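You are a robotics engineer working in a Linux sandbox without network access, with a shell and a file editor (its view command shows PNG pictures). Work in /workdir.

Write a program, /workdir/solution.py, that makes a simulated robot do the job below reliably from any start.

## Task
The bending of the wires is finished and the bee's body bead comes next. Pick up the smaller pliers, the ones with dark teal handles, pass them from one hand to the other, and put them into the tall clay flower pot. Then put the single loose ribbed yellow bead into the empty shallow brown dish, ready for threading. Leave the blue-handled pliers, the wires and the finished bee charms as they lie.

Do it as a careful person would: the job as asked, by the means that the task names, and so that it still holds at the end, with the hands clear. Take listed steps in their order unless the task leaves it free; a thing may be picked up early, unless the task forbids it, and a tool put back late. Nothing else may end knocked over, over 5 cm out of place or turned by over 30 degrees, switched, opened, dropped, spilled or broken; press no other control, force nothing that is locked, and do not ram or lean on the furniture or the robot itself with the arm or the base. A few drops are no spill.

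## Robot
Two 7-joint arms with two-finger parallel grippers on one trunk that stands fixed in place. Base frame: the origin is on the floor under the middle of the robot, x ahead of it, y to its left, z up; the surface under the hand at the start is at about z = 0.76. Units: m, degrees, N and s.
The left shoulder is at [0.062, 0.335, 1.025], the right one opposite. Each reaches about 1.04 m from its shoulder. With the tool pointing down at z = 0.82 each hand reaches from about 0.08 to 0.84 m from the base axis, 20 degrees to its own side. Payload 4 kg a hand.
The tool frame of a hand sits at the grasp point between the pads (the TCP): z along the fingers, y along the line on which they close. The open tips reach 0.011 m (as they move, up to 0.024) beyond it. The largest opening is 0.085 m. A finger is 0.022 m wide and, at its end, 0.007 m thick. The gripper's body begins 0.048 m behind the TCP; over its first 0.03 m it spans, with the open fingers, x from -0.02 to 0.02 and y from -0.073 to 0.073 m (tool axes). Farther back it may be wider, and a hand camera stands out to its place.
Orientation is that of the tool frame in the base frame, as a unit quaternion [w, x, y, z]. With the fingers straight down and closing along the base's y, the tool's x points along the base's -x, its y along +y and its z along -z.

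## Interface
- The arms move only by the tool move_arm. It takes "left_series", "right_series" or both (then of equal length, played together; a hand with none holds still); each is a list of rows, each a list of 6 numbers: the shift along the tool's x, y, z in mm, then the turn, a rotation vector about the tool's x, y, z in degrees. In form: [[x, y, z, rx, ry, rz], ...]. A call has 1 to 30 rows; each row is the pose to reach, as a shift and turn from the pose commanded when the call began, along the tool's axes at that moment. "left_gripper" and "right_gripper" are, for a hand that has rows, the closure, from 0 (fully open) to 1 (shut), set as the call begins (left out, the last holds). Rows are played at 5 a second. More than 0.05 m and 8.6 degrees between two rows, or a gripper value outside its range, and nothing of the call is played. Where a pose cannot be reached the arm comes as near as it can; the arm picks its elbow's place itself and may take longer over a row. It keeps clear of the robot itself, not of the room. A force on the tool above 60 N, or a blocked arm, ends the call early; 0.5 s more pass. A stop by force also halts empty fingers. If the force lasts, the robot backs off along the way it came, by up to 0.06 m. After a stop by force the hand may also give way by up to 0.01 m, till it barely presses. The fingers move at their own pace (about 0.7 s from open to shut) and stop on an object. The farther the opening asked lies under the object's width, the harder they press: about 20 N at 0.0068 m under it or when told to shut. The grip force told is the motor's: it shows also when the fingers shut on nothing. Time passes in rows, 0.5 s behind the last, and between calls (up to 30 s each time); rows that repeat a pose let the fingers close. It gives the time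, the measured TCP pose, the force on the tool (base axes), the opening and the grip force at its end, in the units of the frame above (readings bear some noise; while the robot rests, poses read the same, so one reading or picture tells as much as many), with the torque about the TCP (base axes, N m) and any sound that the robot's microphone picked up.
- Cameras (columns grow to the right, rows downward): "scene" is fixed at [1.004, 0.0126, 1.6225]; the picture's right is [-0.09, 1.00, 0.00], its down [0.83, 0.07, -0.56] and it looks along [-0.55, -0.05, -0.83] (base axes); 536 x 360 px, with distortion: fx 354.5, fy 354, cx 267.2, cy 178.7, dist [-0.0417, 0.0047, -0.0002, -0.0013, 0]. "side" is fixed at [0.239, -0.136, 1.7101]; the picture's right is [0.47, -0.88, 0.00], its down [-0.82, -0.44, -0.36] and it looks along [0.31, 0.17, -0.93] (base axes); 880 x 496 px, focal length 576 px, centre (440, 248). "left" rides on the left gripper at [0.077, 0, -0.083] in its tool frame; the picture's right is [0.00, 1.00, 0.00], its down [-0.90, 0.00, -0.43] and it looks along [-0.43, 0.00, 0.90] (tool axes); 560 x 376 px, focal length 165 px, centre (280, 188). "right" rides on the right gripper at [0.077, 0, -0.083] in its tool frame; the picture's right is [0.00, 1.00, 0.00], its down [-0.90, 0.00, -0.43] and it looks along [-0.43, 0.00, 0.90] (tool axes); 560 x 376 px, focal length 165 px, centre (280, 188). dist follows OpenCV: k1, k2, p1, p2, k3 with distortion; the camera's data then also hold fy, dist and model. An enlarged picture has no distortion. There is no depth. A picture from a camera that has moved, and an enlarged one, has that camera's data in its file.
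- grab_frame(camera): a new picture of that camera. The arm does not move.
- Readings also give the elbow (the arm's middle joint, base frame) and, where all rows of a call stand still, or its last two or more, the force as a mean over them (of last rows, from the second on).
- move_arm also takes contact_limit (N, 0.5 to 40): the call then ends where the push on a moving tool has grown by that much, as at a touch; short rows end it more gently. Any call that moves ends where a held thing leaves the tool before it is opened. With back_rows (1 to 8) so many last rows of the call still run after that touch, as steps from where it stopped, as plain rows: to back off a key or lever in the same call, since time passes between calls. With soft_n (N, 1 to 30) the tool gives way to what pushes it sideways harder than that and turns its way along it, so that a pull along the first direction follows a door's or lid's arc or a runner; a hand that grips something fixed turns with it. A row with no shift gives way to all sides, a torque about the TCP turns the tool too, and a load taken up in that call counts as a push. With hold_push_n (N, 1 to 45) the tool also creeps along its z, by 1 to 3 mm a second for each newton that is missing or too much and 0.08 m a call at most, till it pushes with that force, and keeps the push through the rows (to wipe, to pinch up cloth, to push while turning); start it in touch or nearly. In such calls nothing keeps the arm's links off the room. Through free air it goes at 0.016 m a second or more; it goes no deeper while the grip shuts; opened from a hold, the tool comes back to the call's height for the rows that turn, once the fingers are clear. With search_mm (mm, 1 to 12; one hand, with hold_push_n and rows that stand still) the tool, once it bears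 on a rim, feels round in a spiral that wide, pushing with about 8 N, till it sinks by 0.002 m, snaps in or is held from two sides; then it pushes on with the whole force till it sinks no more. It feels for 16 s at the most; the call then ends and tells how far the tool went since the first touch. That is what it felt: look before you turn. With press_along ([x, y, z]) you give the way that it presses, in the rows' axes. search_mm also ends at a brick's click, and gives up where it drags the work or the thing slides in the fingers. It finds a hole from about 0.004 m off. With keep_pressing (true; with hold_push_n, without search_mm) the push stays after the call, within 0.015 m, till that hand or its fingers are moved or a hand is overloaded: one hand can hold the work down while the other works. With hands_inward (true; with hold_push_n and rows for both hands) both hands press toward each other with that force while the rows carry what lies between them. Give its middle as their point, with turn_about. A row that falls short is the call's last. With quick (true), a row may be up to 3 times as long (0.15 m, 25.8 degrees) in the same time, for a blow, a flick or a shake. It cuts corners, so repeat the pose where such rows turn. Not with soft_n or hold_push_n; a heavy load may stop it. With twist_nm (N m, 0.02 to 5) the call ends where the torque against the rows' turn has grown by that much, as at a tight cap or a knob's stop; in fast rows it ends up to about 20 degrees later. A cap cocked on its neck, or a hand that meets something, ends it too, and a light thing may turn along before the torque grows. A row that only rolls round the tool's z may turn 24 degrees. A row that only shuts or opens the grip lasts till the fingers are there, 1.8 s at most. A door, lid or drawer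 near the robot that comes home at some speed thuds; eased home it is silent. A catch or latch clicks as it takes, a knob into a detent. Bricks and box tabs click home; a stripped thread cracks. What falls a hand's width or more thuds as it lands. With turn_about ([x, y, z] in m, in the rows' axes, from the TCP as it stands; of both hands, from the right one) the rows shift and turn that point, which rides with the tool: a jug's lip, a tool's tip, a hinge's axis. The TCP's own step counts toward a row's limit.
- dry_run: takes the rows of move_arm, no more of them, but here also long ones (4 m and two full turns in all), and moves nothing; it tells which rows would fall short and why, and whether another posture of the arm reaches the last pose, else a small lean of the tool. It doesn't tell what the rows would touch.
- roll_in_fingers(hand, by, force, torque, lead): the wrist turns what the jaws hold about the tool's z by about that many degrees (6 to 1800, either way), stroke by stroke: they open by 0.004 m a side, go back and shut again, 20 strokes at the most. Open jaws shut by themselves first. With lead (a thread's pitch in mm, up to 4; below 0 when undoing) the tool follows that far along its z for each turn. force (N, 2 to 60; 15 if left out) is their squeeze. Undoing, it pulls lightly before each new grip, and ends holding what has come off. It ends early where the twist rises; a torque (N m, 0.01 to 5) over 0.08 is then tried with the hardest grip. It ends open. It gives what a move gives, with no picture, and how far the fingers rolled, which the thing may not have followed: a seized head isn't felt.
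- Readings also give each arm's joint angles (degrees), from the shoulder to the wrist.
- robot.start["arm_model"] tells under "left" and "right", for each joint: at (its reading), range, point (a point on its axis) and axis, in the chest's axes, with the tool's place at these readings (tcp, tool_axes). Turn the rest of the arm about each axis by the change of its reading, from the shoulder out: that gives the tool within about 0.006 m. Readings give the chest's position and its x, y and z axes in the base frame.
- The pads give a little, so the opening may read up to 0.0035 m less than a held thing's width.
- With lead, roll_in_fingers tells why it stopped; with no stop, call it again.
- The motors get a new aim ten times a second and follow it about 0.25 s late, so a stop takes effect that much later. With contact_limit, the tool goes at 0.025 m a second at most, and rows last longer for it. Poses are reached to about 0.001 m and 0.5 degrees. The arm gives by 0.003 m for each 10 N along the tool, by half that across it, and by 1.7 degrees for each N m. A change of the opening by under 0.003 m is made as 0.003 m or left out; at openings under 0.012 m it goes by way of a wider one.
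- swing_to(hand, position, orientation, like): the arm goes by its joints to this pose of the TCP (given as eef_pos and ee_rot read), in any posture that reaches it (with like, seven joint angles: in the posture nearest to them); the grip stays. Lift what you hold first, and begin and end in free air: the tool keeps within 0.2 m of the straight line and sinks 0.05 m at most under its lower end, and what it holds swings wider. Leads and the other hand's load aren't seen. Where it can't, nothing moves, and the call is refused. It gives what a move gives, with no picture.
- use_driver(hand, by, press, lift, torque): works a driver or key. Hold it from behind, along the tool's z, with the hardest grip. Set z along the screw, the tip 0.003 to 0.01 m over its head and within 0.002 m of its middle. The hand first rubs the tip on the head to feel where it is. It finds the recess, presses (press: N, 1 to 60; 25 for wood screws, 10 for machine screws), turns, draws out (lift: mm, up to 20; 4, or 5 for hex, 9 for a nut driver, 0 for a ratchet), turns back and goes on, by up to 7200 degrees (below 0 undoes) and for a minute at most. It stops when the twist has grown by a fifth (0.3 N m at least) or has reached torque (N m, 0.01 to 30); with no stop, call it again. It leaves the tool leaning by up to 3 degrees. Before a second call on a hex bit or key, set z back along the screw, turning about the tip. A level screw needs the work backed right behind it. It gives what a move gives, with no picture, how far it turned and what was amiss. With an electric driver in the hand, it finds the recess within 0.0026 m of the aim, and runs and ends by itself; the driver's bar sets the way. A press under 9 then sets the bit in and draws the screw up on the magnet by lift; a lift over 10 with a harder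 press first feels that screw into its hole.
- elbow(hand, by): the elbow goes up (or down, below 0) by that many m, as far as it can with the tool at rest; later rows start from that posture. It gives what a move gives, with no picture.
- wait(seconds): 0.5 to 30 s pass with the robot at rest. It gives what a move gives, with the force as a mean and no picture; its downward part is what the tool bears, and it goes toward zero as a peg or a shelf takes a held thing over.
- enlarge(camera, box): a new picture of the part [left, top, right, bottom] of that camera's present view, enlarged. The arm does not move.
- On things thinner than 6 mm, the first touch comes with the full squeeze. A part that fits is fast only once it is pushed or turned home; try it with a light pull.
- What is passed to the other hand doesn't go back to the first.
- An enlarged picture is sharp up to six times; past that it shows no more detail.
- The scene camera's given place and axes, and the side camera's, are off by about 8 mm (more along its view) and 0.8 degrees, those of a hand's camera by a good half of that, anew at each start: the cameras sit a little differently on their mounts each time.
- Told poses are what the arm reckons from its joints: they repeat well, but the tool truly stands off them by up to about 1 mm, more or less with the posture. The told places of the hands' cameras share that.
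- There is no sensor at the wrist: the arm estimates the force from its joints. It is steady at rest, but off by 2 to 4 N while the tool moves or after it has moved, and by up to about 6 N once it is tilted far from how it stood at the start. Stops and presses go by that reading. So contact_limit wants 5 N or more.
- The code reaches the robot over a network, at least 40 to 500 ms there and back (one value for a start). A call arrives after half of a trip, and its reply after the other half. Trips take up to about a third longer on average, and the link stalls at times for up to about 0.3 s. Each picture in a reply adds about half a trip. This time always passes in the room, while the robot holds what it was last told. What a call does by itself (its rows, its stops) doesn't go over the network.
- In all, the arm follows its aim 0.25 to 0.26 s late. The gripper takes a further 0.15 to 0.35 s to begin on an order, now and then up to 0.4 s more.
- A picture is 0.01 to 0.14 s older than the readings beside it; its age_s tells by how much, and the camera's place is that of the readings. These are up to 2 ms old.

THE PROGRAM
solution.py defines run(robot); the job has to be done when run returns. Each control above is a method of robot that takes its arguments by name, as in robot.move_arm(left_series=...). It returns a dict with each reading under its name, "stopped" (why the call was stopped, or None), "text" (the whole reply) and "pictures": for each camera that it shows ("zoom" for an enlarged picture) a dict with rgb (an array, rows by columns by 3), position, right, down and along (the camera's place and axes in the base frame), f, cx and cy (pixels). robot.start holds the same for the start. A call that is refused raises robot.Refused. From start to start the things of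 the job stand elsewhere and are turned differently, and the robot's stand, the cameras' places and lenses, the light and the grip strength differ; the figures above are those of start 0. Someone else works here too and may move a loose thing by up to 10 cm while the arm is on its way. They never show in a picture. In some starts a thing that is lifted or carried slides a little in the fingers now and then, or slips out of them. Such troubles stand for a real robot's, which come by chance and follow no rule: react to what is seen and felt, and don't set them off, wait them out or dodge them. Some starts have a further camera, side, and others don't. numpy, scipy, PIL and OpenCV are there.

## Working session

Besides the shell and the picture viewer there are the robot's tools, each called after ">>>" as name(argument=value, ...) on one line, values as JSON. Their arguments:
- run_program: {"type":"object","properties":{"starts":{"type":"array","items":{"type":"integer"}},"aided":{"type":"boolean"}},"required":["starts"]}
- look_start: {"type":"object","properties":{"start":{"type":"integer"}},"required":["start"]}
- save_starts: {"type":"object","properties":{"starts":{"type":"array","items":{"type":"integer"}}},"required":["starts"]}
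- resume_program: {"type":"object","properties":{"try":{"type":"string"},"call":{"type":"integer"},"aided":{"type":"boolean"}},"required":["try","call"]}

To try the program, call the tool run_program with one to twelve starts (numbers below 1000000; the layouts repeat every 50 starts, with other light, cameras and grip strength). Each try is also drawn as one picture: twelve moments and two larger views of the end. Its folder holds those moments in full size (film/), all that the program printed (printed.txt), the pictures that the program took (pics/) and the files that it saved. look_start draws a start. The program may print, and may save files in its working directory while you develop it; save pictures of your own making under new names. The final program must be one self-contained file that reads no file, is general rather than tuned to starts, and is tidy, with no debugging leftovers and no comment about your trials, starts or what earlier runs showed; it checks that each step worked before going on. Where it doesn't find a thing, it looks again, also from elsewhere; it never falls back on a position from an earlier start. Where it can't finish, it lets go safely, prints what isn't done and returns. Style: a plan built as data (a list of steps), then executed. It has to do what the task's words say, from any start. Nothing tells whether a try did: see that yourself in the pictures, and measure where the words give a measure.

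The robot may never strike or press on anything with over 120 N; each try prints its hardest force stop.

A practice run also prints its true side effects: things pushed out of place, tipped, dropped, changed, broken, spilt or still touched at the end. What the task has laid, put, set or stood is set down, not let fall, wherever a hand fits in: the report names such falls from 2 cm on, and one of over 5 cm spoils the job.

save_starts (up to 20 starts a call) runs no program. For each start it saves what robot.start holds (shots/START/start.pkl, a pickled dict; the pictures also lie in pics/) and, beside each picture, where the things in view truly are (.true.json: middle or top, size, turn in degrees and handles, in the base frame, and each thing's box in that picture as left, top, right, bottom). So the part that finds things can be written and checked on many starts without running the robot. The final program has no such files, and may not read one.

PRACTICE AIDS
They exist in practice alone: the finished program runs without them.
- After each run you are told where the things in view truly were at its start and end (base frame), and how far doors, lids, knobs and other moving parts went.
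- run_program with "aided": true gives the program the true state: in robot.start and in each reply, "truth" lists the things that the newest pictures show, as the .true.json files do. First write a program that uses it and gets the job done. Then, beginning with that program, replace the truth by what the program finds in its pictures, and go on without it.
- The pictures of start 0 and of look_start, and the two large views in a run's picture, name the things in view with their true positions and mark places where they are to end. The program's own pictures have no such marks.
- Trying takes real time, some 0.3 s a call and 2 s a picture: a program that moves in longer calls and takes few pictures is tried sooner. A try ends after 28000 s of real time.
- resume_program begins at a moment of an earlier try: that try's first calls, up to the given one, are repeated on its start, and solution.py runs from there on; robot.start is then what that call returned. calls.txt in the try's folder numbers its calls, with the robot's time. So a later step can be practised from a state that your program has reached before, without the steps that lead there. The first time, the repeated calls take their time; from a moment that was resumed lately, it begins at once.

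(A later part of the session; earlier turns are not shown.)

```bash
cd /workdir && cat src/g_job.py; cat dev/build.py dev/hooks.py dev/rs.py
```

```text
# ----------------------------------------------------------------------------- the job

# A thing of the job: how it is found, and the score from which a sighting counts.
Thing = namedtuple("Thing", "name find sure")
PLIERS = Thing("teal pliers", find_pliers, 0.45)
BEAD = Thing("loose bead", find_bead, 0.45)
FLOWER_POT = Thing("flower pot", find_pot, 0.42)
BROWN_DISH = Thing("brown dish", find_dish, 0.52)
SEARCH_SPOTS = [(0.75, -0.18), (0.5, -0.2), (0.75, 0.18), (0.5, 0.2), (0.95, -0.15), (0.7, -0.42), (0.32, -0.1)]


def coloured_area(view, colour, centre, radius):
    """How much of a level disc shows that colour (square metres)."""
    grid = floor_grid(area_round(centre, radius), 0.001, centre[2])
    return float(((view.sample(colour, grid) > 0.4) & (np.linalg.norm(grid - centre, axis=-1) < radius)).sum()) * 1e-6


class Job:
    """What is known and what has been done; the public methods are the steps of the plan."""

    def __init__(self, robot):
        self.rig = Rig(robot)
        self.seen = {}  # thing: its latest sighting
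        self.mistaken = defaultdict(list)  # thing: places where a closer look did not find it
        self.failed_grips, self.blocked = [], []  # tool poses where a grip, places where a laying down failed
        self.gripped_at = None  # the tool pose of the latest grip on the table
        self.table_view = None
        self.taker = None  # the hand that the pliers were passed to
        self.carrier = self.carried = self.held = None  # a hand, what it holds, and that thing's pose in it
        self.fetching = False  # the pliers are held by a grip that only serves to bring them nearer
        self.released = set()  # things that have left a hand
        self.put_away = set()

    # Finding

    def _note(self, thing, views):
        """Keep the sighting that the views agree on most; the earlier views are the more exact."""
        found = [[s for s in thing.find(view, WORK_AREA) if s.score > thing.sure] for view in views]

        def votes(seen):
            support = sum(max([s.score for s in others if flat_distance(s.p, seen.p) < 0.06], default=0)
                          for others in found)
            return support / 3 ** sum(flat_distance(p, seen.p) < 0.05 for p in self.mistaken[thing])

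        best = max((s for some in found for s in some), key=votes, default=None)
        if best is not None and votes(best) > thing.sure:
            self.seen[thing] = next(s for some in found for s in some if flat_distance(s.p, best.p) < 0.06)
        trace("note", thing.name, [[(s.p[:2].round(3), round(s.score, 2)) for s in some] for some in found])  # dev
        return thing in self.seen

    def _where(self, thing):
        """The thing's last known place; if there is none, it is searched for from one place after another."""
        if thing in self.seen:
            return self.seen[thing].p
        free = [hand for hand in self.rig.hands if hand is not self.carrier]
        for hand in free:
            hand.park()
        if self._note(thing, [self.rig.fixed_view(name) for name in self.rig.first_views]):
            return self.seen[thing].p
        for x, y in SEARCH_SPOTS:
            spot = np.array([x, y, TABLE])
            hand = self._nearest(self.rig.hands if self.carrier is None else [self.carrier], spot)
            self.rig.other(hand).park()
            hand.travel(lookout(hand, spot))
            if self._note(thing, [hand.look()]):
                return self.seen[thing].p
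        self.mistaken[thing].clear()
        raise Setback("the %s could not be found" % thing.name)

    @staticmethod
    def _nearest(hands, point):
        return min(hands, key=lambda hand: flat_distance(hand.shoulder, point))

    def _spot(self, thing, view, near):
        """The thing as a close view shows it round a place, or None."""
        found = [s for s in thing.find(view, area_round(near, 0.19)) if s.score > 0.8 * thing.sure]
        trace("spot", thing.name, [(s.p[:2].round(3), round(s.heading), round(s.score, 2)) for s in found])  # dev
        for seen in sorted(found, key=lambda s: flat_distance(s.p, near) - s.score):
            if thing is not PLIERS:
                trace_truth(thing.name, lying(seen))  # dev
                return seen
            pose, quality = fit_pliers([view], lying(seen), SPRUNG_OPEN, [0.01, 0.01, 0.0005, 0.5, 0.5, 10])
            trace_truth(thing.name, pose, quality)  # dev
            if quality > 0.6:
                return Sighting(pose.p, azimuth(pose.x), quality)
        return None

    def _measure(self, thing, insist=True):
        """The place of the pot or the dish from a new picture of the nearest hand that has it in view."""
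        for _ in range(2):
            near = self._where(thing)
            for hand in sorted(self.rig.hands, key=lambda hand: np.linalg.norm(hand.pose.p - near)):
                if hand.sees(near + UP * 0.04):
                    seen = self._spot(thing, hand.look_round(near + UP * 0.04, 0.17), near)
                    if seen is not None:
                        self.seen[thing] = seen
                        return seen.p
            if not insist:
                return near
            del self.seen[thing]
        return self._where(thing)

    def _obstacles(self):
        pot_top = POT_RIM + (0.028 if PLIERS in self.put_away else 0.0)
        return [Obstacle(self._where(FLOWER_POT), 0.062, pot_top), Obstacle(self._where(BROWN_DISH), 0.05, TABLE + 0.021)]

    def _lies_in(self, thing, hand):
        """Look from above whether the pliers are in the pot, or the bead in the dish."""
        vessel, colour, height, radius, least = ((FLOWER_POT, "teal", POT_RIM, 0.058, 6e-5) if thing is PLIERS else
                                                 (BROWN_DISH, "yellow", DISH_FLOOR + BEAD_RADIUS, 0.044, 6e-5))
        self.rig.other(hand).park()
        centre = self._where(vessel)
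        hand.travel(hand.drawn_in(lookout(hand, centre).shifted(UP * (height - DISH_FLOOR) / 2)), FULLY_OPEN)
        view = hand.look_round(centre + UP * 0.04, 0.15)
        self.seen[vessel] = self._spot(vessel, view, centre) or self.seen[vessel]
        area = coloured_area(view, colour, self.seen[vessel].p + UP * (height - TABLE), radius)
        trace("lies in", thing.name, area)  # dev
        if area > least:
            self.put_away.add(thing)
        self.released.discard(thing)
        return thing in self.put_away

    # Handling

    def _inspect(self, thing, hands):
        """Look at a lying thing from close by; gives its pose and the room round it."""
        for _ in range(3):
            near = self._where(thing)
            hand = self._nearest(hands, near)
            self.rig.other(hand).park()
            hand.travel(lookout(hand, near), FULLY_OPEN)
            view = hand.look_round(near, 0.17)
            seen = self._spot(thing, view, near)
            if seen is None:
                self.mistaken[thing].append(self.seen.pop(thing).p)
                continue
            self.seen[thing] = seen
            if flat_distance(seen.p, near) < 0.06:
                body = lying(seen).place(pliers_body() if thing is PLIERS else BEAD_BODY)
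                return lying(seen), Room(view, area_round(seen.p, 0.15), body, 0.0115, hidden_is_free=True)
        raise Setback("a close look did not find the %s" % thing.name)

    def _grip(self, thing, place, grasp):
        """Take a lying thing, after a last look from just above it."""
        hand, point = grasp.hand, place.place(grasp.site.point)
        trace("grasp", hand.name, grasp.site, grasp.pitch, grasp.opening, grasp.skew, grasp.lean, grasp.cost)  # dev
        self.rig.other(hand).park()
        spare = max(obstacle_gap(grasp.pose, grasp.opening, self._obstacles()[:1]) - 0.02, 0.0)
        hand.travel(grasp.pose.shifted(UP * 0.04), min(grasp.opening + 2 * spare, FULLY_OPEN))
        seen = self._spot(thing, hand.look_round(place.p, 0.11 if thing is PLIERS else 0.06), place.p)
        goal = grasp.pose
        if seen is not None:
            self.seen[thing], shift = seen, (lying(seen).place(grasp.site.point) - point) * [1, 1, 0]
            if np.linalg.norm(shift) > 0.012 or abs(lying(seen).x @ place.x) < (0.98 if thing is PLIERS else 0.85):
                raise Setback("the %s did not stay in place" % thing.name)
            goal = goal.shifted(shift)
        elif not any(flat_distance(p, place.p) < 0.008 for p in self.mistaken[thing]):
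            self.mistaken[thing].append(place.p)
            raise Setback("the %s did not show under the hand" % thing.name)
        hand.follow([goal.shifted(UP * 0.022)] * 4, grasp.opening)
        self.failed_grips.append(goal)
        if hand.feel_to(goal):
            if hand.pose.p[2] > goal.p[2] + 0.004:
                raise Setback("the fingers met something beside the %s" % thing.name)
            hand.go(hand.pose.shifted(UP * 0.0015))
        hand.set_fingers(0.0)
        trace("gripped", hand.opening, (hand.pose.p - goal.p).round(4))  # dev
        if not hand.holds or (grasp.site is JOINT and abs(hand.opening - JOINT.width) > 0.005):
            raise Setback("the fingers did not close on the %s as they should" % thing.name)
        self.failed_grips.pop()
        self.mistaken[thing].clear()
        self.gripped_at = hand.pose
        self._take_on(hand, thing, grasp.held)

    def _take_on(self, hand, thing, held):
        self.carrier, self.carried, self.held = hand, thing, held
        hand.load = held.place(pliers_body() if thing is PLIERS else BEAD_BODY)

    def _let_go(self, opening):
        """Open the carrying hand; from now on the thing's place has to be seen anew."""
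        hand, thing = self.carrier, self.carried
        self.carrier, self.carried, self.fetching = None, None, False
        self.seen.pop(thing, None)
        self.released.add(thing)
        hand.set_fingers(opening)

    def _carry(self, goal):
        """Bring the load to a pose by a way that does not cross the pot."""
        hand, pot = self.carrier, self._where(FLOWER_POT)
        way = hand.way(hand.raised(hand.pose), hand.raised(goal), 0.02)
        nearest = min(way, key=lambda pose: flat_distance(pose.p, pot))
        if flat_distance(nearest.p, pot) < min(0.1, flat_distance(way[0].p, pot), flat_distance(goal.p, pot)) - 0.005:
            aside = level(azimuth(goal.p - hand.pose.p) + 90)
            sides = [Pose([*(pot + side * 0.14 * aside)[:2], nearest.p[2]], nearest.axes) for side in (1, -1)]
            sides = [hand.raised(pose) for pose in sides if hand.reaches(pose)]
            if sides:
                hand.travel(min(sides, key=lambda pose: flat_distance(pose.p, nearest.p)))
        hand.travel(goal)

    def _lower(self, goal, tolerance, what):
        """Set the load down at a pose; it has to come within the tolerance of it."""
        hand, start = self.carrier, self.carrier.pose
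        touched = hand.feel_to(goal)
        trace("lowered", touched, (hand.pose.p - goal.p).round(4))  # dev
        if hand.pose.apart(goal)[0] > tolerance:
            hand.go(start)
            raise Setback("something is in the way of the %s" % what)
        if touched:
            hand.follow([hand.pose.shifted(UP * 0.001)])

    def _refit(self, views, opening, slack):
        """Bring the carried pliers' pose in the hand up to date with what the views show."""
        pose, quality = fit_pliers(views, self.carrier.pose @ self.held, opening, slack)
        trace_truth("held pliers", pose, quality, opening)  # dev
        if quality < 0.6:
            return False
        self._take_on(self.carrier, PLIERS, self.carrier.pose.inverse() @ pose)
        return True

    def _take_over(self, giver, taker, side):
        """The taker looks at the held-out pliers, pinches one handle, and the giver lets go."""
        def pliers():
            return giver.pose @ self.held

        def look(hand):
            return hand.look(pliers().place(both_halves(HANDLE_LINE) * [1.4, 1.6, 1] + [0.015, 0, 0]))

        views = [look(taker)] + ([look(giver)] if giver.sees(pliers().place([-0.05, 0, 0])) else [])
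        self._refit(views, 0.0, [0.008, 0.004, 0.006, 8, 20, 8])
        taker.go((pliers() @ handle_grip(side)).shifted(-0.06 * pliers().x))
        last = [look(taker)]
        slack = [0.005, 0.003, 0.005, 6, 12, 4]
        if not (self._refit(views + last, 0.0, slack) or self._refit(last, 0.0, slack)):
            raise Setback("the handles were not clearly seen in the giving hand")
        grip = pliers() @ handle_grip(side)
        taker.follow(taker.way(taker.pose, grip.shifted(-0.04 * grip.z), 0.005), 0.04)
        taker.feel_to(grip)
        taker.check_at(grip)
        taker.set_fingers(0.0)
        trace("taken", taker.opening, giver.opening)  # dev
        if not (taker.holds and taker.opening < 0.014):
            taker.set_fingers(0.04)
            raise Setback("the %s hand missed the handle" % taker.name)
        self._take_on(taker, PLIERS, taker.pose.inverse() @ pliers() @ springing(side))
        self.taker = taker
        giver.set_fingers(0.043)

    # Steps

    def survey(self):
        for hand in self.rig.hands:
            if hand.opening > 0.08:
                hand.calibrate()
        if not self.seen:
            for thing in (PLIERS, BEAD, FLOWER_POT, BROWN_DISH):
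                self._note(thing, self.rig.first_views.values())
            for hand in self.rig.hands:
                hand.swing_home()
        self.park()
        self._measure(FLOWER_POT)
        self._measure(BROWN_DISH)
        hand = self.taker or self._giver()
        self.table_view = hand.look_round(np.array([0.58, 0.15 * hand.side, TABLE]), 0.3)

    def _giver(self):
        def cost(hand):
            return (flat_distance(hand.shoulder, self._where(PLIERS))
                    + 3 * max(flat_distance(self.rig.other(hand).shoulder, self._where(FLOWER_POT)) - 0.7, 0))
        return min(self.rig.hands, key=cost)

    def _wanted_grasp(self):
        return potting_grasp if self.taker else passing_grasp

    def pick_pliers(self):
        """Pliers that fall after the pass are picked up by the hand that they were passed to."""
        if self.taker and PLIERS in self.released and self._lies_in(PLIERS, self.taker):
            return
        hand = self.taker or self._giver()
        place, room = self._inspect(PLIERS, [hand])
        self._measure(FLOWER_POT, insist=False)
        setting = Setting(self._obstacles(), room, self.failed_grips)
        direct = self._wanted_grasp()(hand, place, setting)
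        options = [(direct, direct.cost)] if direct else []
        if direct is None or direct.cost > 5:
            fetching = fetching_grasp(hand, place, setting)
            options += [(fetching, fetching.cost + 3)] if fetching else []
        if not options:
            raise Setback("the %s hand cannot get at the pliers" % hand.name)
        grasp = cheapest(options)[0]
        self._grip(PLIERS, place, grasp)
        self.fetching = grasp is not direct

    def lay_handier(self):
        """Lay the pliers on a free spot from which they can be gripped as the next step needs."""
        hand = self.carrier
        room = Room(self.table_view, NEAR_AREA, (hand.pose @ self.held).place(pliers_body()), 0.015)
        tool = handier_place(hand, self.gripped_at, self.held, self._wanted_grasp(), self._obstacles(), room, self.blocked)
        if tool is None:
            raise Setback("there is no free spot for them")
        self._carry(tool.shifted(UP * 0.03))
        self.blocked.append(tool.p)
        self._lower(tool, 0.008, PLIERS.name)
        self.blocked.pop()
        place = hand.pose @ self.held
        self._let_go(hand.opening + 0.022)
        self.seen[PLIERS] = Sighting(place.p, azimuth(place.x), 1.0)
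        self.released.discard(PLIERS)

    def pass_pliers(self):
        giver, taker = self.carrier, self.rig.other(self.carrier)
        choice = meeting(giver, taker, self.held, self._obstacles())
        if choice is None:
            raise Setback("the hands have no place to meet")
        tool, side, _ = choice
        self._carry(tool)
        taker.travel(vantage(giver.pose @ self.held, side), FULLY_OPEN)
        try:
            self._take_over(giver, taker, side)
        finally:
            free = self.rig.other(self.carrier)
            free.back_off(0.1)
            free.park()
        if not taker.holds:
            raise Setback("the pliers did not stay in the %s hand" % taker.name)

    def pot_pliers(self):
        hand, watcher = self.carrier, self.rig.other(self.carrier)

        def way_in(pot):
            choice = standing(hand, self.held, pot)
            if choice is None:
                raise Setback("the pliers do not go into the pot as they are held")
            axis = (choice[0] @ self.held).x
            return choice[0].shifted(-ENTRY * axis), choice[0].shifted(0.003 * axis)

        pot = self._measure(FLOWER_POT, insist=False)
        for _ in range(3):
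            watcher.park()
            hand.travel(way_in(pot)[0])
            before, pot = pot, self._measure(FLOWER_POT)
            if flat_distance(before, pot) < 0.03:
                break
        watcher.travel(watcher.drawn_in(Pose(pot + [0, watcher.side * 0.3, 0.26], pointing(-watcher.side * 70, 45))))
        pliers = hand.pose @ self.held
        self._refit([watcher.look(pliers.place(pliers_body() * [1.3, 1.8, 1]))], SPRUNG_OPEN, [0.006, 0.006, 0.002, 3, 3, 15])
        entry, bottom = way_in(self._measure(FLOWER_POT))
        hand.travel(entry)
        self._lower(bottom, 0.015, PLIERS.name)
        self._let_go(0.026)
        hand.go(hand.drawn_in(entry), step=0.015)
        if not self._lies_in(PLIERS, hand):
            raise Setback("the pliers are not seen in the pot")

    def pick_bead(self):
        if BEAD in self.released and self._lies_in(BEAD, self._nearest(self.rig.hands, self._where(BROWN_DISH))):
            return
        place, room = self._inspect(BEAD, self.rig.hands)
        self._measure(FLOWER_POT, insist=False)
        setting, options = Setting(self._obstacles(), room, self.failed_grips), []
        for hand in self.rig.hands:
            grasp = bead_grasp(hand, place, setting)
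            ending = grasp and laying(hand, grasp.held, self._where(BROWN_DISH), setting.obstacles[:1])
            if ending:
                options.append((grasp, grasp.cost + ending[-1] + hand.is_at(hand.home)))
        if not options:
            raise Setback("no hand can bring the bead to the dish")
        self._grip(BEAD, place, cheapest(options)[0])

    def dish_bead(self):
        hand, dish = self.carrier, self._where(BROWN_DISH)

        def way_in():
            choice = laying(hand, self.held, dish, self._obstacles()[:1])
            if choice is None:
                raise Setback("the %s hand cannot get into the dish" % hand.name)
            return choice[0]

        for _ in range(3):
            self._carry(lookout(hand, dish, way_in().axes))
            before, dish = dish, self._measure(BROWN_DISH)
            if flat_distance(before, dish) < 0.04:
                break
        self._measure(FLOWER_POT, insist=False)
        tool = way_in()
        hand.travel(tool.shifted(UP * 0.035))
        self._lower(tool, 0.008, BEAD.name)
        self._let_go(hand.opening + 0.012)
        hand.go(hand.pose.shifted(UP * 0.03), step=0.01)
        if not self._lies_in(BEAD, hand):
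            raise Setback("the bead is not seen in the dish")

    def park(self):
        for hand in self.rig.hands:
            hand.park()

    def recover(self):
        """After a setback: note a lost load, and loosen fingers that hold nothing of use."""
        if self.carrier is not None and not self.carrier.holds:
            self._let_go(0.026)
        for hand in self.rig.hands:
            if hand is not self.carrier and hand.asked_opening == 0:
                hand.set_fingers(max(hand.opening, 0.01) + 0.016)

    def give_up(self):
        """Set down what a hand still holds, and draw the hands back."""
        hand = self.carrier
        if hand is not None:
            with suppress(Setback, self.rig.robot.Refused):
                self.rig.other(hand).park()
                hand.travel(resting(hand, Room(self.table_view, NEAR_AREA)).shifted(UP * 0.04))
            with suppress(Setback):
                hand.feel_to(hand.pose.shifted(UP * (TABLE - 0.008 - hand.lowest(hand.pose))))
            self._let_go(hand.opening + 0.016)
        self.park()


# ----------------------------------------------------------------------------- the plan

Step = namedtuple("Step", "name action is_done tries")
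PLAN = [
    Step("look the table over", Job.survey, lambda job: job.table_view is not None, 4),
    Step("pick up the teal pliers", Job.pick_pliers, lambda job: job.carried is PLIERS or PLIERS in job.put_away, 14),
    Step("bring the pliers within easy reach", Job.lay_handier, lambda job: not job.fetching, 6),
    Step("pass the pliers to the other hand", Job.pass_pliers, lambda job: job.taker is not None, 6),
    Step("put the pliers into the pot", Job.pot_pliers, lambda job: PLIERS in job.put_away, 6),
    Step("pick up the loose bead", Job.pick_bead, lambda job: job.carried is BEAD or BEAD in job.put_away, 10),
    Step("put the bead into the dish", Job.dish_bead, lambda job: BEAD in job.put_away, 6),
    Step("draw the hands back", Job.park, lambda job: all(hand.is_at(hand.home) for hand in job.rig.hands), 3),
]


def run(robot):
    """Always work on the first step that is not done, so that a lost load is picked up again."""
    job, tried = Job(robot), Counter()
    while True:
        left = [step for step in PLAN if not step.is_done(job)]
        if not left:
            print("All steps are done.")
            return
        step = left[0]
        tried[step] += 1
        if tried[step] > step.tries:
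            job.give_up()
            print("Not done: " + "; ".join(step.name for step in PLAN if not step.is_done(job)))
            return
        try:
            trace("STEP", step.name)  # dev
            step.action(job)
        except (Setback, robot.Refused) as trouble:
            print("%s: %s" % (step.name, trouble))
            job.recover()
import glob,sys
final=len(sys.argv)>1 and sys.argv[1]=='final'
text=''.join(open(f).read() for f in sorted(glob.glob('/workdir/src/*.py')))
if final: text=''.join(l for l in text.splitlines(True) if not l.rstrip().endswith('# dev'))
else: text+=open('/workdir/dev/hooks.py').read()
open('/workdir/solution.py','w').write(text); compile(text,'solution.py','exec'); print(len(text.splitlines()),'lines')


# ---- development only
import time as _time
_state = {"truth": [], "t": 0.0, "n": 0, "log": None, "pics": 4}
def trace(*a):
    if _state["log"] is None: _state["log"] = open("trace.txt", "w")
    print("[%6.1f #%d]" % (_state["t"], _state["n"]), *a, file=_state["log"], flush=True)
def _thing(name): return next((t for t in _state["truth"] if t["name"] == name), None)
def trace_truth(name, pose, quality=None, opening=SPRUNG_OPEN):
    t = _thing({"teal pliers": "round nose pliers", "held pliers": "round nose pliers", "loose bead": "ribbed bead", "flower pot": "clay plant pot", "brown dish": "bead dish"}[name])
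    msg = ""
    if t is not None:
        if "pliers" in name:
            hs = [h for h in _state["truth"] if h["name"] == "pliers handle" and h["shut_open"][1] < 25]
            if hs:
                h = hs[0]; ax = np.array(h["axis"]) @ pose.axes
                msg = "hinge %s handle %s half %s axis %s now %s" % ((pose.local(h["pivot"]) * 1000).round(0), (pose.local(t["handles"][0]) * 1000).round(0), (pose.local(h["centre"]) * 1000).round(0), ax.round(2), h["now"])
        else:
            msg = "err %s" % ((pose.p - t["centre"])[:2] * 1000).round(1)
            if "bead" in name: msg += " dyaw %.0f" % (wrap(2 * (azimuth(pose.x) - t["yaw"])) / 2)
    trace("   ", name, pose.p.round(4), round(azimuth(pose.x)), quality, msg)
class _Spy:
    def __init__(self, robot): self._r = robot; self.start = robot.start; self.Refused = robot.Refused
    def __getattr__(self, name):
        def call(**kw):
            try: r = getattr(self._r, name)(**kw)
            except self.Refused as e:
                trace("REFUSED", name, e); raise
            _state["n"] += 1; _state["t"] = r.get("t", _state["t"])
            if r.get("pictures"): _state["truth"] = r.get("truth") or []
            if "left_eef_pos" in r:
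                h = kw.get("hand") or ("left" if "left_series" in kw else "right")
                extra = [l for l in r["text"].split("\n") if not l.startswith(("left_", "right_", "chest", "t:")) and "joints allow" not in l]
                trace("  .", name, h, len(kw.get(h + "_series", [])), r[h + "_eef_pos"], "o", r[h + "_opening"], "F", r[h + "_contact_force"], [round(j) for j in r[h + "_joint angles"]], extra or "")
            else: trace("  .", name, kw)
            return r
        return call
_run = run
def run(robot):
    import builtins
    global print
    def print(*a, **k):
        builtins.print(*a, **k)
        if "file" not in k: trace("PRINT", *a)
    _run(_Spy(robot))
    builtins.print("t=%.0f calls=%d" % (_state["t"], _state["n"]))
import sys,glob,re
for d in sorted(glob.glob('/workdir/runs/%s_start*'%sys.argv[1]),key=lambda d:int(d.split('start')[-1])):
    L=open(d+'/trace.txt').read().split('\n')
    print('==',d.split('/')[-1],L[-2][:14])
    for l in L:
        if 'REFUSED' in l or ('PRINT' in l and 'All steps' not in l) or re.search(r"\['(?!heard: thud'\])",l):
            print('  ',re.sub(r'F \[.*?\] ','',l).replace('; the commanded pose is now the measured one','')[:int(sys.argv[2]) if len(sys.argv)>2 else 230])
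```

>>> run_program(starts=[18,19,20,21,22,23,24,25,26,27,28,29], aided=true)

```text
start 18: the program ran to its end; ended at 148 s after 71 calls; force stops 0; side effects: none; picture: runs/011_start18/film.png
truly, at the start (base frame, m): round nose pliers middle [0.922, -0.167, 0.764], turned -7.0 degrees; clay plant pot middle [0.541, 0.279, 0.816], turned 61.0 degrees; ribbed bead middle [0.747, -0.076, 0.766], turned 61.0 degrees; bead dish middle [0.551, -0.011, 0.771], turned -147.0 degrees
truly, at the end (base frame, m): round nose pliers middle [0.552, 0.272, 0.819], turned -163.0 degrees; clay plant pot middle [0.541, 0.279, 0.816], turned 61.0 degrees; ribbed bead middle [0.549, -0.012, 0.77], turned 33.0 degrees; bead dish middle [0.551, -0.011, 0.771], turned -147.0 degrees; pliers handle middle [0.54, 0.299, 0.83], turned to 22.6 degrees (shut 0.0, open 23.0); order card middle [0.55, -0.618, 0.76], turned -2.0 degrees; rubber stamp middle [0.655, -0.622, 0.799], turned -10.0 degrees; vise jaw middle [0.479, 0.77, 0.824], slid to 0.01 (shut 0.0, open 0.03); vise crank middle [0.428, 0.77, 0.792], turned to 900.0 degrees (shut 0.0, open 2690.0)
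truly, parts that move: vise jaw slides from 0 (shut) to 30 (open) mm: 10 at the start, 10 to 10 on the way, 10 at the end; vise crank turns from 0 (shut) to 2690 (open) degrees: 900 at the start, 900 to 900 on the way, 900 at the end; pliers handle turns from 0 (shut) to 23 (open) degrees: 22.6 at the start, 22.6 to 22.6 on the way, 22.6 at the end; pliers handle turns from 0 (shut) to 34 (open) degrees: 0 at the start, 0 to 0 on the way, 0 at the end; scale tare button slides from 0 (shut) to 2 (open) mm: -0 at the start, -0 to -0 on the way, -0 at the end; pliers handle turns from 0 (shut) to 23 (open) degrees: -0 at the start, -0 to -0 on the way, -0 at the end; pliers handle turns from 0 (shut) to 23 (open) degrees: -0 at the start, -0 to -0 on the way, -0 at the end; stock drawer slides from 0 (shut) to 320 (open) mm: 0 at the start, 0 to 0 on the way, 0 at the end
All steps are done.
t=148 calls=71

start 19: the program ran to its end; ended at 178 s after 71 calls; force stops 0; side effects: none; picture: runs/011_start19/film.png
truly, at the start (base frame, m): round nose pliers middle [0.982, -0.295, 0.764], turned -56.0 degrees; clay plant pot middle [0.561, 0.311, 0.816], turned -129.0 degrees; ribbed bead middle [0.791, -0.118, 0.766], turned -33.0 degrees; bead dish middle [0.585, 0.044, 0.771], turned -128.0 degrees
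truly, at the end (base frame, m): round nose pliers middle [0.571, 0.303, 0.82], turned -166.0 degrees; clay plant pot middle [0.561, 0.311, 0.816], turned -129.0 degrees; ribbed bead middle [0.581, 0.038, 0.77], turned 36.0 degrees; bead dish middle [0.585, 0.044, 0.771], turned -128.0 degrees; pliers handle middle [0.561, 0.332, 0.83], turned to 22.6 degrees (shut 0.0, open 23.0); vise jaw middle [0.429, 0.72, 0.824], slid to 0.01 (shut 0.0, open 0.03); order card middle [0.5, -0.668, 0.76], turned -2.0 degrees; rubber stamp middle [0.605, -0.672, 0.799], turned -10.0 degrees; vise crank middle [0.378, 0.72, 0.792], turned to 900.0 degrees (shut 0.0, open 2690.0); wing dish middle [0.755, 0.475, 0.771], turned -90.0 degrees
truly, parts that move: vise jaw slides from 0 (shut) to 30 (open) mm: 10 at the start, 10 to 10 on the way, 10 at the end; vise crank turns from 0 (shut) to 2690 (open) degrees: 900 at the start, 900 to 900 on the way, 900 at the end; pliers handle turns from 0 (shut) to 23 (open) degrees: 22.6 at the start, -0 to 22.6 on the way, 22.6 at the end; scale tare button slides from 0 (shut) to 2 (open) mm: -0 at the start, -0 to -0 on the way, -0 at the end; stock drawer slides from 0 (shut) to 320 (open) mm: 0 at the start, 0 to 0 on the way, 0 at the end; pliers handle turns from 0 (shut) to 23 (open) degrees: -0 at the start, -0 to -0 on the way, -0 at the end; pliers handle turns from 0 (shut) to 34 (open) degrees: 0 at the start, 0 to 0 on the way, 0 at the end; pliers handle turns from 0 (shut) to 23 (open) degrees: 22.6 at the start, 22.6 to 22.6 on the way, 22.6 at the end
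All steps are done.
t=178 calls=71

start 20: the program ran to its end; ended at 208 s after 93 calls; force stops 0; side effects: none; picture: runs/011_start20/film.png
truly, at the start (base frame, m): round nose pliers middle [0.846, -0.23, 0.764], turned -68.0 degrees; clay plant pot middle [0.606, 0.075, 0.816], turned -102.0 degrees; ribbed bead middle [0.752, -0.198, 0.766], turned 26.0 degrees; bead dish middle [0.549, -0.375, 0.771], turned 158.0 degrees
truly, at the end (base frame, m): round nose pliers middle [0.602, 0.084, 0.821], turned -70.0 degrees; clay plant pot middle [0.606, 0.075, 0.816], turned -102.0 degrees; ribbed bead middle [0.546, -0.373, 0.77], turned 86.0 degrees; bead dish middle [0.549, -0.375, 0.771], turned 158.0 degrees; vise jaw middle [0.429, 0.72, 0.824], slid to 0.01 (shut 0.0, open 0.03); order card middle [0.5, -0.668, 0.76], turned -2.0 degrees; rubber stamp middle [0.605, -0.672, 0.799], turned -10.0 degrees; vise crank middle [0.378, 0.72, 0.792], turned to 900.0 degrees (shut 0.0, open 2690.0); pair of wings middle [0.736, 0.474, 0.765], turned -87.0 degrees; wing dish middle [0.755, 0.475, 0.771], turned -90.0 degrees; pair of wings middle [0.755, 0.477, 0.765], turned -94.0 degrees; pliers handle middle [0.63, 0.086, 0.834], turned to 22.6 degrees (shut 0.0, open 23.0); pair of wings middle [0.774, 0.475, 0.765], turned -84.0 degrees
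truly, parts that move: vise jaw slides from 0 (shut) to 30 (open) mm: 10 at the start, 10 to 10 on the way, 10 at the end; vise crank turns from 0 (shut) to 2690 (open) degrees: 900 at the start, 900 to 900 on the way, 900 at the end; pliers handle turns from 0 (shut) to 23 (open) degrees: 22.6 at the start, 22.6 to 22.6 on the way, 22.6 at the end; pliers handle turns from 0 (shut) to 34 (open) degrees: 0 at the start, 0 to 0 on the way, 0 at the end; pliers handle turns from 0 (shut) to 23 (open) degrees: 22.6 at the start, 22.6 to 22.6 on the way, 22.6 at the end; pliers handle turns from 0 (shut) to 23 (open) degrees: 22.6 at the start, 22.6 to 22.6 on the way, 22.6 at the end; stock drawer slides from 0 (shut) to 320 (open) mm: 0 at the start, 0 to 0 on the way, 0 at the end; pliers handle turns from 0 (shut) to 23 (open) degrees: 22.6 at the start, 22.6 to 22.6 on the way, 22.6 at the end
pick up the teal pliers: the teal pliers did not stay in place
pass the pliers to the other hand: it slipped out of the right hand
All steps are done.
t=208 calls=93

start 21: the program ran to its end; ended at 144 s after 69 calls; force stops 0; side effects: none; picture: runs/011_start21/film.png
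truly, at the start (base frame, m): round nose pliers middle [0.845, -0.182, 0.764], turned 9.0 degrees; clay plant pot middle [0.5, 0.281, 0.816], turned -98.0 degrees; ribbed bead middle [0.662, -0.018, 0.766], turned -91.0 degrees; bead dish middle [0.47, 0.105, 0.771], turned -134.0 degrees; order card middle [0.45, -0.618, 0.76], turned -2.0 degrees; rubber stamp middle [0.555, -0.622, 0.799], turned -10.0 degrees; ink pad middle [0.525, -0.735, 0.768], turned -90.0 degrees
truly, at the end (base frame, m): round nose pliers middle [0.5, 0.268, 0.822], turned 84.0 degrees; clay plant pot middle [0.5, 0.281, 0.816], turned -98.0 degrees; ribbed bead middle [0.47, 0.106, 0.77], turned -153.0 degrees; bead dish middle [0.47, 0.105, 0.771], turned -134.0 degrees; pliers handle middle [0.528, 0.275, 0.837], turned to 22.6 degrees (shut 0.0, open 23.0); rubber stamp middle [0.555, -0.622, 0.799], turned -10.0 degrees; order card middle [0.45, -0.618, 0.76], turned -2.0 degrees; pair of wings middle [0.686, 0.524, 0.765], turned -87.0 degrees; wing dish middle [0.705, 0.525, 0.771], turned -90.0 degrees; pair of wings middle [0.705, 0.527, 0.765], turned -94.0 degrees; bee charm middle [0.719, -0.377, 0.765], turned -55.0 degrees; pair of wings middle [0.724, 0.525, 0.765], turned -84.0 degrees; bee charm middle [0.726, -0.519, 0.765], turned -42.0 degrees; vise jaw middle [0.379, 0.77, 0.824], slid to 0.01 (shut 0.0, open 0.03); ink pad middle [0.525, -0.735, 0.768], turned -90.0 degrees
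truly, parts that move: vise jaw slides from 0 (shut) to 30 (open) mm: 10 at the start, 10 to 10 on the way, 10 at the end; pliers handle turns from 0 (shut) to 23 (open) degrees: 22.6 at the start, 22.6 to 22.6 on the way, 22.6 at the end; pliers handle turns from 0 (shut) to 34 (open) degrees: 0 at the start, 0 to 0 on the way, 0 at the end; scale tare button slides from 0 (shut) to 2 (open) mm: -0 at the start, -0 to -0 on the way, -0 at the end; pliers handle turns from 0 (shut) to 23 (open) degrees: 22.6 at the start, 22.6 to 22.6 on the way, 22.6 at the end; pliers handle turns from 0 (shut) to 23 (open) degrees: 0.2 at the start, 0.2 to 0.2 on the way, 0.2 at the end; pliers handle turns from 0 (shut) to 23 (open) degrees: 0 at the start, 0 to 22.6 on the way, 22.6 at the end; stock drawer slides from 0 (shut) to 320 (open) mm: 0 at the start, 0 to 0 on the way, 0 at the end
pick up the teal pliers: the fingers did not close on the teal pliers as they should
All steps are done.
t=144 calls=69

start 22: the program ran to its end; ended at 134 s after 59 calls; force stops 0; side effects: none; picture: runs/011_start22/film.png
truly, at the start (base frame, m): round nose pliers middle [0.728, -0.245, 0.764], turned 28.0 degrees; clay plant pot middle [0.621, 0.241, 0.816], turned -64.0 degrees; ribbed bead middle [0.876, -0.071, 0.766], turned 99.0 degrees; bead dish middle [0.608, -0.066, 0.771], turned 154.0 degrees
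truly, at the end (base frame, m): round nose pliers middle [0.638, 0.238, 0.822], turned -134.0 degrees; clay plant pot middle [0.621, 0.241, 0.816], turned -64.0 degrees; ribbed bead middle [0.602, -0.067, 0.77], turned 117.0 degrees; bead dish middle [0.608, -0.066, 0.771], turned 154.0 degrees; pliers handle middle [0.615, 0.259, 0.831], turned to 22.6 degrees (shut 0.0, open 23.0); order card middle [0.5, -0.618, 0.76], turned -2.0 degrees; rubber stamp middle [0.605, -0.622, 0.799], turned -10.0 degrees; vise jaw middle [0.429, 0.77, 0.824], slid to 0.01 (shut 0.0, open 0.03); wing dish middle [0.755, 0.525, 0.771], turned -90.0 degrees
truly, parts that move: vise jaw slides from 0 (shut) to 30 (open) mm: 10 at the start, 10 to 10 on the way, 10 at the end; pliers handle turns from 0 (shut) to 23 (open) degrees: 22.6 at the start, -0 to 22.6 on the way, 22.6 at the end; stock drawer slides from 0 (shut) to 320 (open) mm: 0 at the start, 0 to 0 on the way, 0 at the end; pliers handle turns from 0 (shut) to 23 (open) degrees: 22.6 at the start, 22.6 to 22.6 on the way, 22.6 at the end; pliers handle turns from 0 (shut) to 34 (open) degrees: 0 at the start, 0 to 0 on the way, 0 at the end; pliers handle turns from 0 (shut) to 23 (open) degrees: 22.6 at the start, 22.6 to 22.6 on the way, 22.6 at the end; pliers handle turns from 0 (shut) to 23 (open) degrees: 22.6 at the start, 22.6 to 22.6 on the way, 22.6 at the end; pliers handle turns from 0 (shut) to 23 (open) degrees: 22.6 at the start, 22.6 to 22.6 on the way, 22.6 at the end
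All steps are done.
t=134 calls=59

start 23: the program ran to its end; ended at 147 s after 71 calls; force stops 0; side effects: none; picture: runs/011_start23/film.png
truly, at the start (base frame, m): round nose pliers middle [0.863, -0.206, 0.764], turned -32.0 degrees; clay plant pot middle [0.654, 0.171, 0.816], turned -96.0 degrees; ribbed bead middle [0.867, -0.119, 0.766], turned 110.0 degrees; bead dish middle [0.655, -0.016, 0.771], turned 157.0 degrees
truly, at the end (base frame, m): round nose pliers middle [0.667, 0.168, 0.819], turned -143.0 degrees; clay plant pot middle [0.654, 0.171, 0.816], turned -96.0 degrees; ribbed bead middle [0.654, -0.019, 0.77], turned 118.0 degrees; bead dish middle [0.655, -0.016, 0.771], turned 157.0 degrees; order card middle [0.55, -0.618, 0.76], turned -2.0 degrees; pliers handle middle [0.646, 0.19, 0.83], turned to 22.6 degrees (shut 0.0, open 23.0); rubber stamp middle [0.655, -0.622, 0.799], turned -10.0 degrees; vise jaw middle [0.479, 0.77, 0.824], slid to 0.01 (shut 0.0, open 0.03); vise crank middle [0.428, 0.77, 0.792], turned to 900.0 degrees (shut 0.0, open 2690.0)
truly, parts that move: vise jaw slides from 0 (shut) to 30 (open) mm: 10 at the start, 10 to 10 on the way, 10 at the end; vise crank turns from 0 (shut) to 2690 (open) degrees: 900 at the start, 900 to 900 on the way, 900 at the end; pliers handle turns from 0 (shut) to 23 (open) degrees: 22.6 at the start, -0 to 22.6 on the way, 22.6 at the end; pliers handle turns from 0 (shut) to 23 (open) degrees: 22.6 at the start, 22.6 to 22.6 on the way, 22.6 at the end; pliers handle turns from 0 (shut) to 34 (open) degrees: 0 at the start, 0 to 0 on the way, 0 at the end; pliers handle turns from 0 (shut) to 23 (open) degrees: 22.6 at the start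, 22.6 to 22.6 on the way, 22.6 at the end; pliers handle turns from 0 (shut) to 23 (open) degrees: 22.6 at the start, 22.6 to 22.6 on the way, 22.6 at the end; stock drawer slides from 0 (shut) to 320 (open) mm: 0 at the start, 0 to 0 on the way, 0 at the end
All steps are done.
t=146 calls=71

start 24: the program ran to its end; ended at 124 s after 62 calls; force stops 0; side effects: none; picture: runs/011_start24/film.png
truly, at the start (base frame, m): round nose pliers middle [0.806, -0.217, 0.764], turned 169.0 degrees; clay plant pot middle [0.683, 0.043, 0.816], turned -133.0 degrees; ribbed bead middle [0.89, -0.089, 0.766], turned 105.0 degrees; bead dish middle [0.594, -0.144, 0.771], turned 73.0 degrees
truly, at the end (base frame, m): round nose pliers middle [0.676, 0.058, 0.823], turned -73.0 degrees; clay plant pot middle [0.683, 0.043, 0.816], turned -133.0 degrees; ribbed bead middle [0.59, -0.148, 0.77], turned 108.0 degrees; bead dish middle [0.594, -0.144, 0.771], turned 73.0 degrees; order card middle [0.55, -0.618, 0.76], turned -2.0 degrees; rubber stamp middle [0.655, -0.622, 0.799], turned -10.0 degrees; vise jaw middle [0.479, 0.77, 0.824], slid to 0.01 (shut 0.0, open 0.03); vise crank middle [0.428, 0.77, 0.792], turned to 900.0 degrees (shut 0.0, open 2690.0)
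truly, parts that move: vise jaw slides from 0 (shut) to 30 (open) mm: 10 at the start, 10 to 10 on the way, 10 at the end; vise crank turns from 0 (shut) to 2690 (open) degrees: 900 at the start, 900 to 900 on the way, 900 at the end; pliers handle turns from 0 (shut) to 23 (open) degrees: 22.6 at the start, -0 to 22.6 on the way, 22.6 at the end; stock drawer slides from 0 (shut) to 320 (open) mm: 0 at the start, 0 to 0 on the way, 0 at the end; pliers handle turns from 0 (shut) to 23 (open) degrees: 22.6 at the start, 22.6 to 22.6 on the way, 22.6 at the end; pliers handle turns from 0 (shut) to 34 (open) degrees: 0 at the start, 0 to 0 on the way, 0 at the end; pliers handle turns from 0 (shut) to 23 (open) degrees: 22.6 at the start, 22.6 to 22.6 on the way, 22.6 at the end; pliers handle turns from 0 (shut) to 23 (open) degrees: 22.6 at the start, 22.6 to 22.6 on the way, 22.6 at the end
All steps are done.
t=124 calls=62

start 25: the program ran to its end; ended at 120 s after 59 calls; force stops 0; side effects: none; picture: runs/011_start25/film.png
truly, at the start (base frame, m): round nose pliers middle [0.727, -0.183, 0.764], turned -53.0 degrees; clay plant pot middle [0.536, 0.226, 0.816], turned -111.0 degrees; ribbed bead middle [0.709, -0.067, 0.766], turned 122.0 degrees; bead dish middle [0.43, -0.186, 0.771], turned -112.0 degrees
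truly, at the end (base frame, m): round nose pliers middle [0.525, 0.241, 0.825], turned -56.0 degrees; clay plant pot middle [0.536, 0.226, 0.816], turned -111.0 degrees; ribbed bead middle [0.429, -0.189, 0.77], turned -158.0 degrees; bead dish middle [0.43, -0.186, 0.771], turned -112.0 degrees; pliers handle middle [0.553, 0.249, 0.837], turned to 22.6 degrees (shut 0.0, open 23.0); rubber stamp middle [0.555, -0.622, 0.799], turned -10.0 degrees; order card middle [0.45, -0.618, 0.76], turned -2.0 degrees; pair of wings middle [0.686, 0.524, 0.765], turned -87.0 degrees; wing dish middle [0.705, 0.525, 0.771], turned -90.0 degrees; pair of wings middle [0.705, 0.527, 0.765], turned -94.0 degrees; bee charm middle [0.719, -0.377, 0.765], turned -55.0 degrees; pair of wings middle [0.724, 0.525, 0.765], turned -84.0 degrees; bee charm middle [0.726, -0.519, 0.765], turned -42.0 degrees; ink pad middle [0.525, -0.735, 0.768], turned -90.0 degrees
truly, parts that move: pliers handle turns from 0 (shut) to 23 (open) degrees: 22.6 at the start, 22.6 to 22.6 on the way, 22.6 at the end; pliers handle turns from 0 (shut) to 34 (open) degrees: 0 at the start, 0 to 0 on the way, 0 at the end; pliers handle turns from 0 (shut) to 23 (open) degrees: -0 at the start, -0 to -0 on the way, -0 at the end; pliers handle turns from 0 (shut) to 23 (open) degrees: -0 at the start, -0 to -0 on the way, -0 at the end; pliers handle turns from 0 (shut) to 23 (open) degrees: -0 at the start, -0 to 22.6 on the way, 22.6 at the end; pliers handle turns from 0 (shut) to 23 (open) degrees: -0 at the start, -0 to 22.6 on the way, 22.6 at the end; pliers handle turns from 0 (shut) to 23 (open) degrees: 22.6 at the start, 22.6 to 22.6 on the way, 22.6 at the end; pliers handle turns from 0 (shut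) to 23 (open) degrees: 22.6 at the start, 22.6 to 22.6 on the way, 22.6 at the end
All steps are done.
t=120 calls=59

start 26: the program ran to its end; ended at 125 s after 60 calls; force stops 0; side effects: none; picture: runs/011_start26/film.png
truly, at the start (base frame, m): round nose pliers middle [0.709, -0.308, 0.764], turned -160.0 degrees; clay plant pot middle [0.557, 0.285, 0.816], turned 72.0 degrees; ribbed bead middle [0.716, -0.093, 0.766], turned -63.0 degrees; bead dish middle [0.481, -0.005, 0.771], turned 17.0 degrees
truly, at the end (base frame, m): round nose pliers middle [0.554, 0.294, 0.821], turned -80.0 degrees; clay plant pot middle [0.557, 0.285, 0.816], turned 72.0 degrees; ribbed bead middle [0.48, -0.003, 0.77], turned 38.0 degrees; bead dish middle [0.481, -0.005, 0.771], turned 17.0 degrees; pliers handle middle [0.583, 0.292, 0.834], turned to 22.6 degrees (shut 0.0, open 23.0); vise jaw middle [0.429, 0.72, 0.824], slid to 0.01 (shut 0.0, open 0.03); order card middle [0.5, -0.668, 0.76], turned -2.0 degrees; rubber stamp middle [0.605, -0.672, 0.799], turned -10.0 degrees; vise crank middle [0.378, 0.72, 0.792], turned to 900.0 degrees (shut 0.0, open 2690.0); pair of wings middle [0.736, 0.474, 0.765], turned -87.0 degrees; wing dish middle [0.755, 0.475, 0.771], turned -90.0 degrees; pair of wings middle [0.755, 0.477, 0.765], turned -94.0 degrees; pair of wings middle [0.774, 0.475, 0.765], turned -84.0 degrees
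truly, parts that move: vise jaw slides from 0 (shut) to 30 (open) mm: 10 at the start, 10 to 10 on the way, 10 at the end; vise crank turns from 0 (shut) to 2690 (open) degrees: 900 at the start, 900 to 900 on the way, 900 at the end; pliers handle turns from 0 (shut) to 23 (open) degrees: 22.6 at the start, -0 to 22.6 on the way, 22.6 at the end; stock drawer slides from 0 (shut) to 320 (open) mm: 0 at the start, 0 to 0 on the way, 0 at the end; pliers handle turns from 0 (shut) to 23 (open) degrees: -0 at the start, -0 to -0 on the way, -0 at the end; pliers handle turns from 0 (shut) to 34 (open) degrees: 0 at the start, 0 to 0 on the way, 0 at the end; pliers handle turns from 0 (shut) to 23 (open) degrees: -0 at the start, -0 to -0 on the way, -0 at the end; pliers handle turns from 0 (shut) to 23 (open) degrees: 22.6 at the start, 22.6 to 22.6 on the way, 22.6 at the end
All steps are done.
t=125 calls=60

start 27: the program ran to its end; ended at 121 s after 60 calls; force stops 0; side effects: none; picture: runs/011_start27/film.png
truly, at the start (base frame, m): round nose pliers middle [0.725, -0.076, 0.764], turned -158.0 degrees; clay plant pot middle [0.63, 0.315, 0.816], turned 23.0 degrees; ribbed bead middle [0.892, -0.081, 0.766], turned 35.0 degrees; bead dish middle [0.534, -0.179, 0.771], turned 52.0 degrees
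truly, at the end (base frame, m): round nose pliers middle [0.627, 0.329, 0.823], turned -92.0 degrees; clay plant pot middle [0.63, 0.315, 0.816], turned 23.0 degrees; ribbed bead middle [0.532, -0.176, 0.77], turned -40.0 degrees; bead dish middle [0.534, -0.179, 0.771], turned 52.0 degrees; pliers handle middle [0.656, 0.321, 0.835], turned to 22.6 degrees (shut 0.0, open 23.0); order card middle [0.5, -0.618, 0.76], turned -2.0 degrees; rubber stamp middle [0.605, -0.622, 0.799], turned -10.0 degrees; vise jaw middle [0.429, 0.77, 0.824], slid to 0.01 (shut 0.0, open 0.03); pair of wings middle [0.736, 0.524, 0.765], turned -87.0 degrees; wing dish middle [0.755, 0.525, 0.771], turned -90.0 degrees; pair of wings middle [0.755, 0.527, 0.765], turned -94.0 degrees
truly, parts that move: vise jaw slides from 0 (shut) to 30 (open) mm: 10 at the start, 10 to 10 on the way, 10 at the end; pliers handle turns from 0 (shut) to 23 (open) degrees: 22.6 at the start, 22.6 to 22.6 on the way, 22.6 at the end; pliers handle turns from 0 (shut) to 34 (open) degrees: 0 at the start, 0 to 0 on the way, 0 at the end; stock drawer slides from 0 (shut) to 320 (open) mm: 0 at the start, 0 to 0 on the way, 0 at the end; pliers handle turns from 0 (shut) to 23 (open) degrees: -0 at the start, -0 to -0 on the way, -0 at the end; pliers handle turns from 0 (shut) to 23 (open) degrees: -0 at the start, -0 to -0 on the way, -0 at the end; pliers handle turns from 0 (shut) to 23 (open) degrees: -0 at the start, -0 to -0 on the way, -0 at the end; pliers handle turns from 0 (shut) to 23 (open) degrees: -0 at the start, -0 to -0 on the way, -0 at the end
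All steps are done.
t=121 calls=60

start 28: the program ran to its end; ended at 160 s after 68 calls; force stops 0; side effects: none; picture: runs/011_start28/film.png
truly, at the start (base frame, m): round nose pliers middle [0.936, -0.149, 0.764], turned 41.0 degrees; clay plant pot middle [0.582, 0.332, 0.816], turned -68.0 degrees; ribbed bead middle [0.668, 0.046, 0.766], turned 8.0 degrees; bead dish middle [0.582, -0.157, 0.771], turned 142.0 degrees
truly, at the end (base frame, m): round nose pliers middle [0.576, 0.339, 0.82], turned -68.0 degrees; clay plant pot middle [0.582, 0.332, 0.816], turned -68.0 degrees; ribbed bead middle [0.582, -0.158, 0.77], turned 48.0 degrees; bead dish middle [0.582, -0.157, 0.771], turned 142.0 degrees; pliers handle middle [0.604, 0.344, 0.833], turned to 22.6 degrees (shut 0.0, open 23.0); rubber stamp middle [0.555, -0.572, 0.799], turned -10.0 degrees; order card middle [0.45, -0.568, 0.76], turned -2.0 degrees; ink pad middle [0.525, -0.685, 0.768], turned -90.0 degrees; pair of wings middle [0.686, 0.574, 0.765], turned -87.0 degrees; bee charm middle [0.726, -0.469, 0.765], turned -42.0 degrees; wing dish middle [0.705, 0.575, 0.771], turned -90.0 degrees; pair of wings middle [0.705, 0.577, 0.765], turned -94.0 degrees; bee charm middle [0.719, -0.327, 0.765], turned -55.0 degrees; pair of wings middle [0.724, 0.575, 0.765], turned -84.0 degrees
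truly, parts that move: pliers handle turns from 0 (shut) to 23 (open) degrees: 22.6 at the start, 22.6 to 22.6 on the way, 22.6 at the end; scale tare button slides from 0 (shut) to 2 (open) mm: -0 at the start, -0 to -0 on the way, -0 at the end; pliers handle turns from 0 (shut) to 34 (open) degrees: 0 at the start, 0 to 0 on the way, 0 at the end; pliers handle turns from 0 (shut) to 23 (open) degrees: 22.6 at the start, -0 to 22.6 on the way, 22.6 at the end; stock drawer slides from 0 (shut) to 320 (open) mm: 0 at the start, 0 to 0 on the way, 0 at the end; pliers handle turns from 0 (shut) to 23 (open) degrees: -0 at the start, -0 to -0 on the way, -0 at the end; pliers handle turns from 0 (shut) to 23 (open) degrees: -0 at the start, -0 to -0 on the way, -0 at the end; pliers handle turns from 0 (shut) to 23 (open) degrees: 22.6 at the start, 22.6 to 22.6 on the way, 22.6 at the end
All steps are done.
t=160 calls=68

start 29: the program ran to its end; ended at 146 s after 61 calls; force stops 0; side effects: none; picture: runs/011_start29/film.png
truly, at the start (base frame, m): round nose pliers middle [0.812, -0.171, 0.764], turned 172.0 degrees; clay plant pot middle [0.38, 0.275, 0.816], turned 32.0 degrees; ribbed bead middle [0.443, 0.008, 0.766], turned -51.0 degrees; bead dish middle [0.382, -0.278, 0.771], turned -178.0 degrees; pliers handle middle [0.616, -0.004, 0.765], turned to 0.0 degrees (shut 0.0, open 34.0); long nose pliers middle [0.621, -0.027, 0.765], turned -20.0 degrees; bee charm middle [0.519, -0.427, 0.765], turned -55.0 degrees; curved wire middle [0.633, -0.07, 0.76]
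truly, at the end (base frame, m): round nose pliers middle [0.371, 0.282, 0.82], turned -73.0 degrees; clay plant pot middle [0.38, 0.275, 0.816], turned 32.0 degrees; ribbed bead middle [0.381, -0.282, 0.77], turned -172.0 degrees; bead dish middle [0.382, -0.278, 0.771], turned -178.0 degrees; pliers handle middle [0.4, 0.285, 0.832], turned to 22.6 degrees (shut 0.0, open 23.0); pair of wings middle [0.486, 0.474, 0.765], turned -87.0 degrees; wing dish middle [0.505, 0.475, 0.771], turned -90.0 degrees; pair of wings middle [0.505, 0.477, 0.765], turned -94.0 degrees; bee charm middle [0.519, -0.427, 0.765], turned -55.0 degrees; pair of wings middle [0.524, 0.475, 0.765], turned -84.0 degrees; punch lever middle [0.71, 0.495, 0.861], turned to -0.0 degrees (shut 0.0, open 24.0); bee charm middle [0.526, -0.569, 0.765], turned -42.0 degrees; amber bead middle [0.645, -0.432, 0.77], turned -78.0 degrees; amber bead middle [0.652, -0.408, 0.77], turned 10.0 degrees; round bead middle [0.627, -0.521, 0.77], turned -80.0 degrees; round bead middle [0.621, -0.545, 0.77], turned -21.0 degrees
truly, parts that move: pliers handle turns from 0 (shut) to 34 (open) degrees: 0 at the start, 0 to 0 on the way, 0 at the end; punch lever turns from 0 (shut) to 24 (open) degrees: -0 at the start, -0 to -0 on the way, -0 at the end; punch ram slides from 0 (shut) to 9 (open) mm: -0 at the start, -0 to -0 on the way, -0 at the end; punch drawer slides from 0 (shut) to 50 (open) mm: 0 at the start, 0 to 0 on the way, 0 at the end; pliers handle turns from 0 (shut) to 23 (open) degrees: 22.6 at the start, 22.6 to 22.6 on the way, 22.6 at the end; scale tare button slides from 0 (shut) to 2 (open) mm: -0 at the start, -0 to -0 on the way, -0 at the end; pliers handle turns from 0 (shut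) to 34 (open) degrees: 0 at the start, 0 to 0 on the way, 0 at the end; pliers handle turns from 0 (shut) to 23 (open) degrees: -0 at the start, -0 to -0 on the way, -0 at the end
All steps are done.
t=146 calls=61
```

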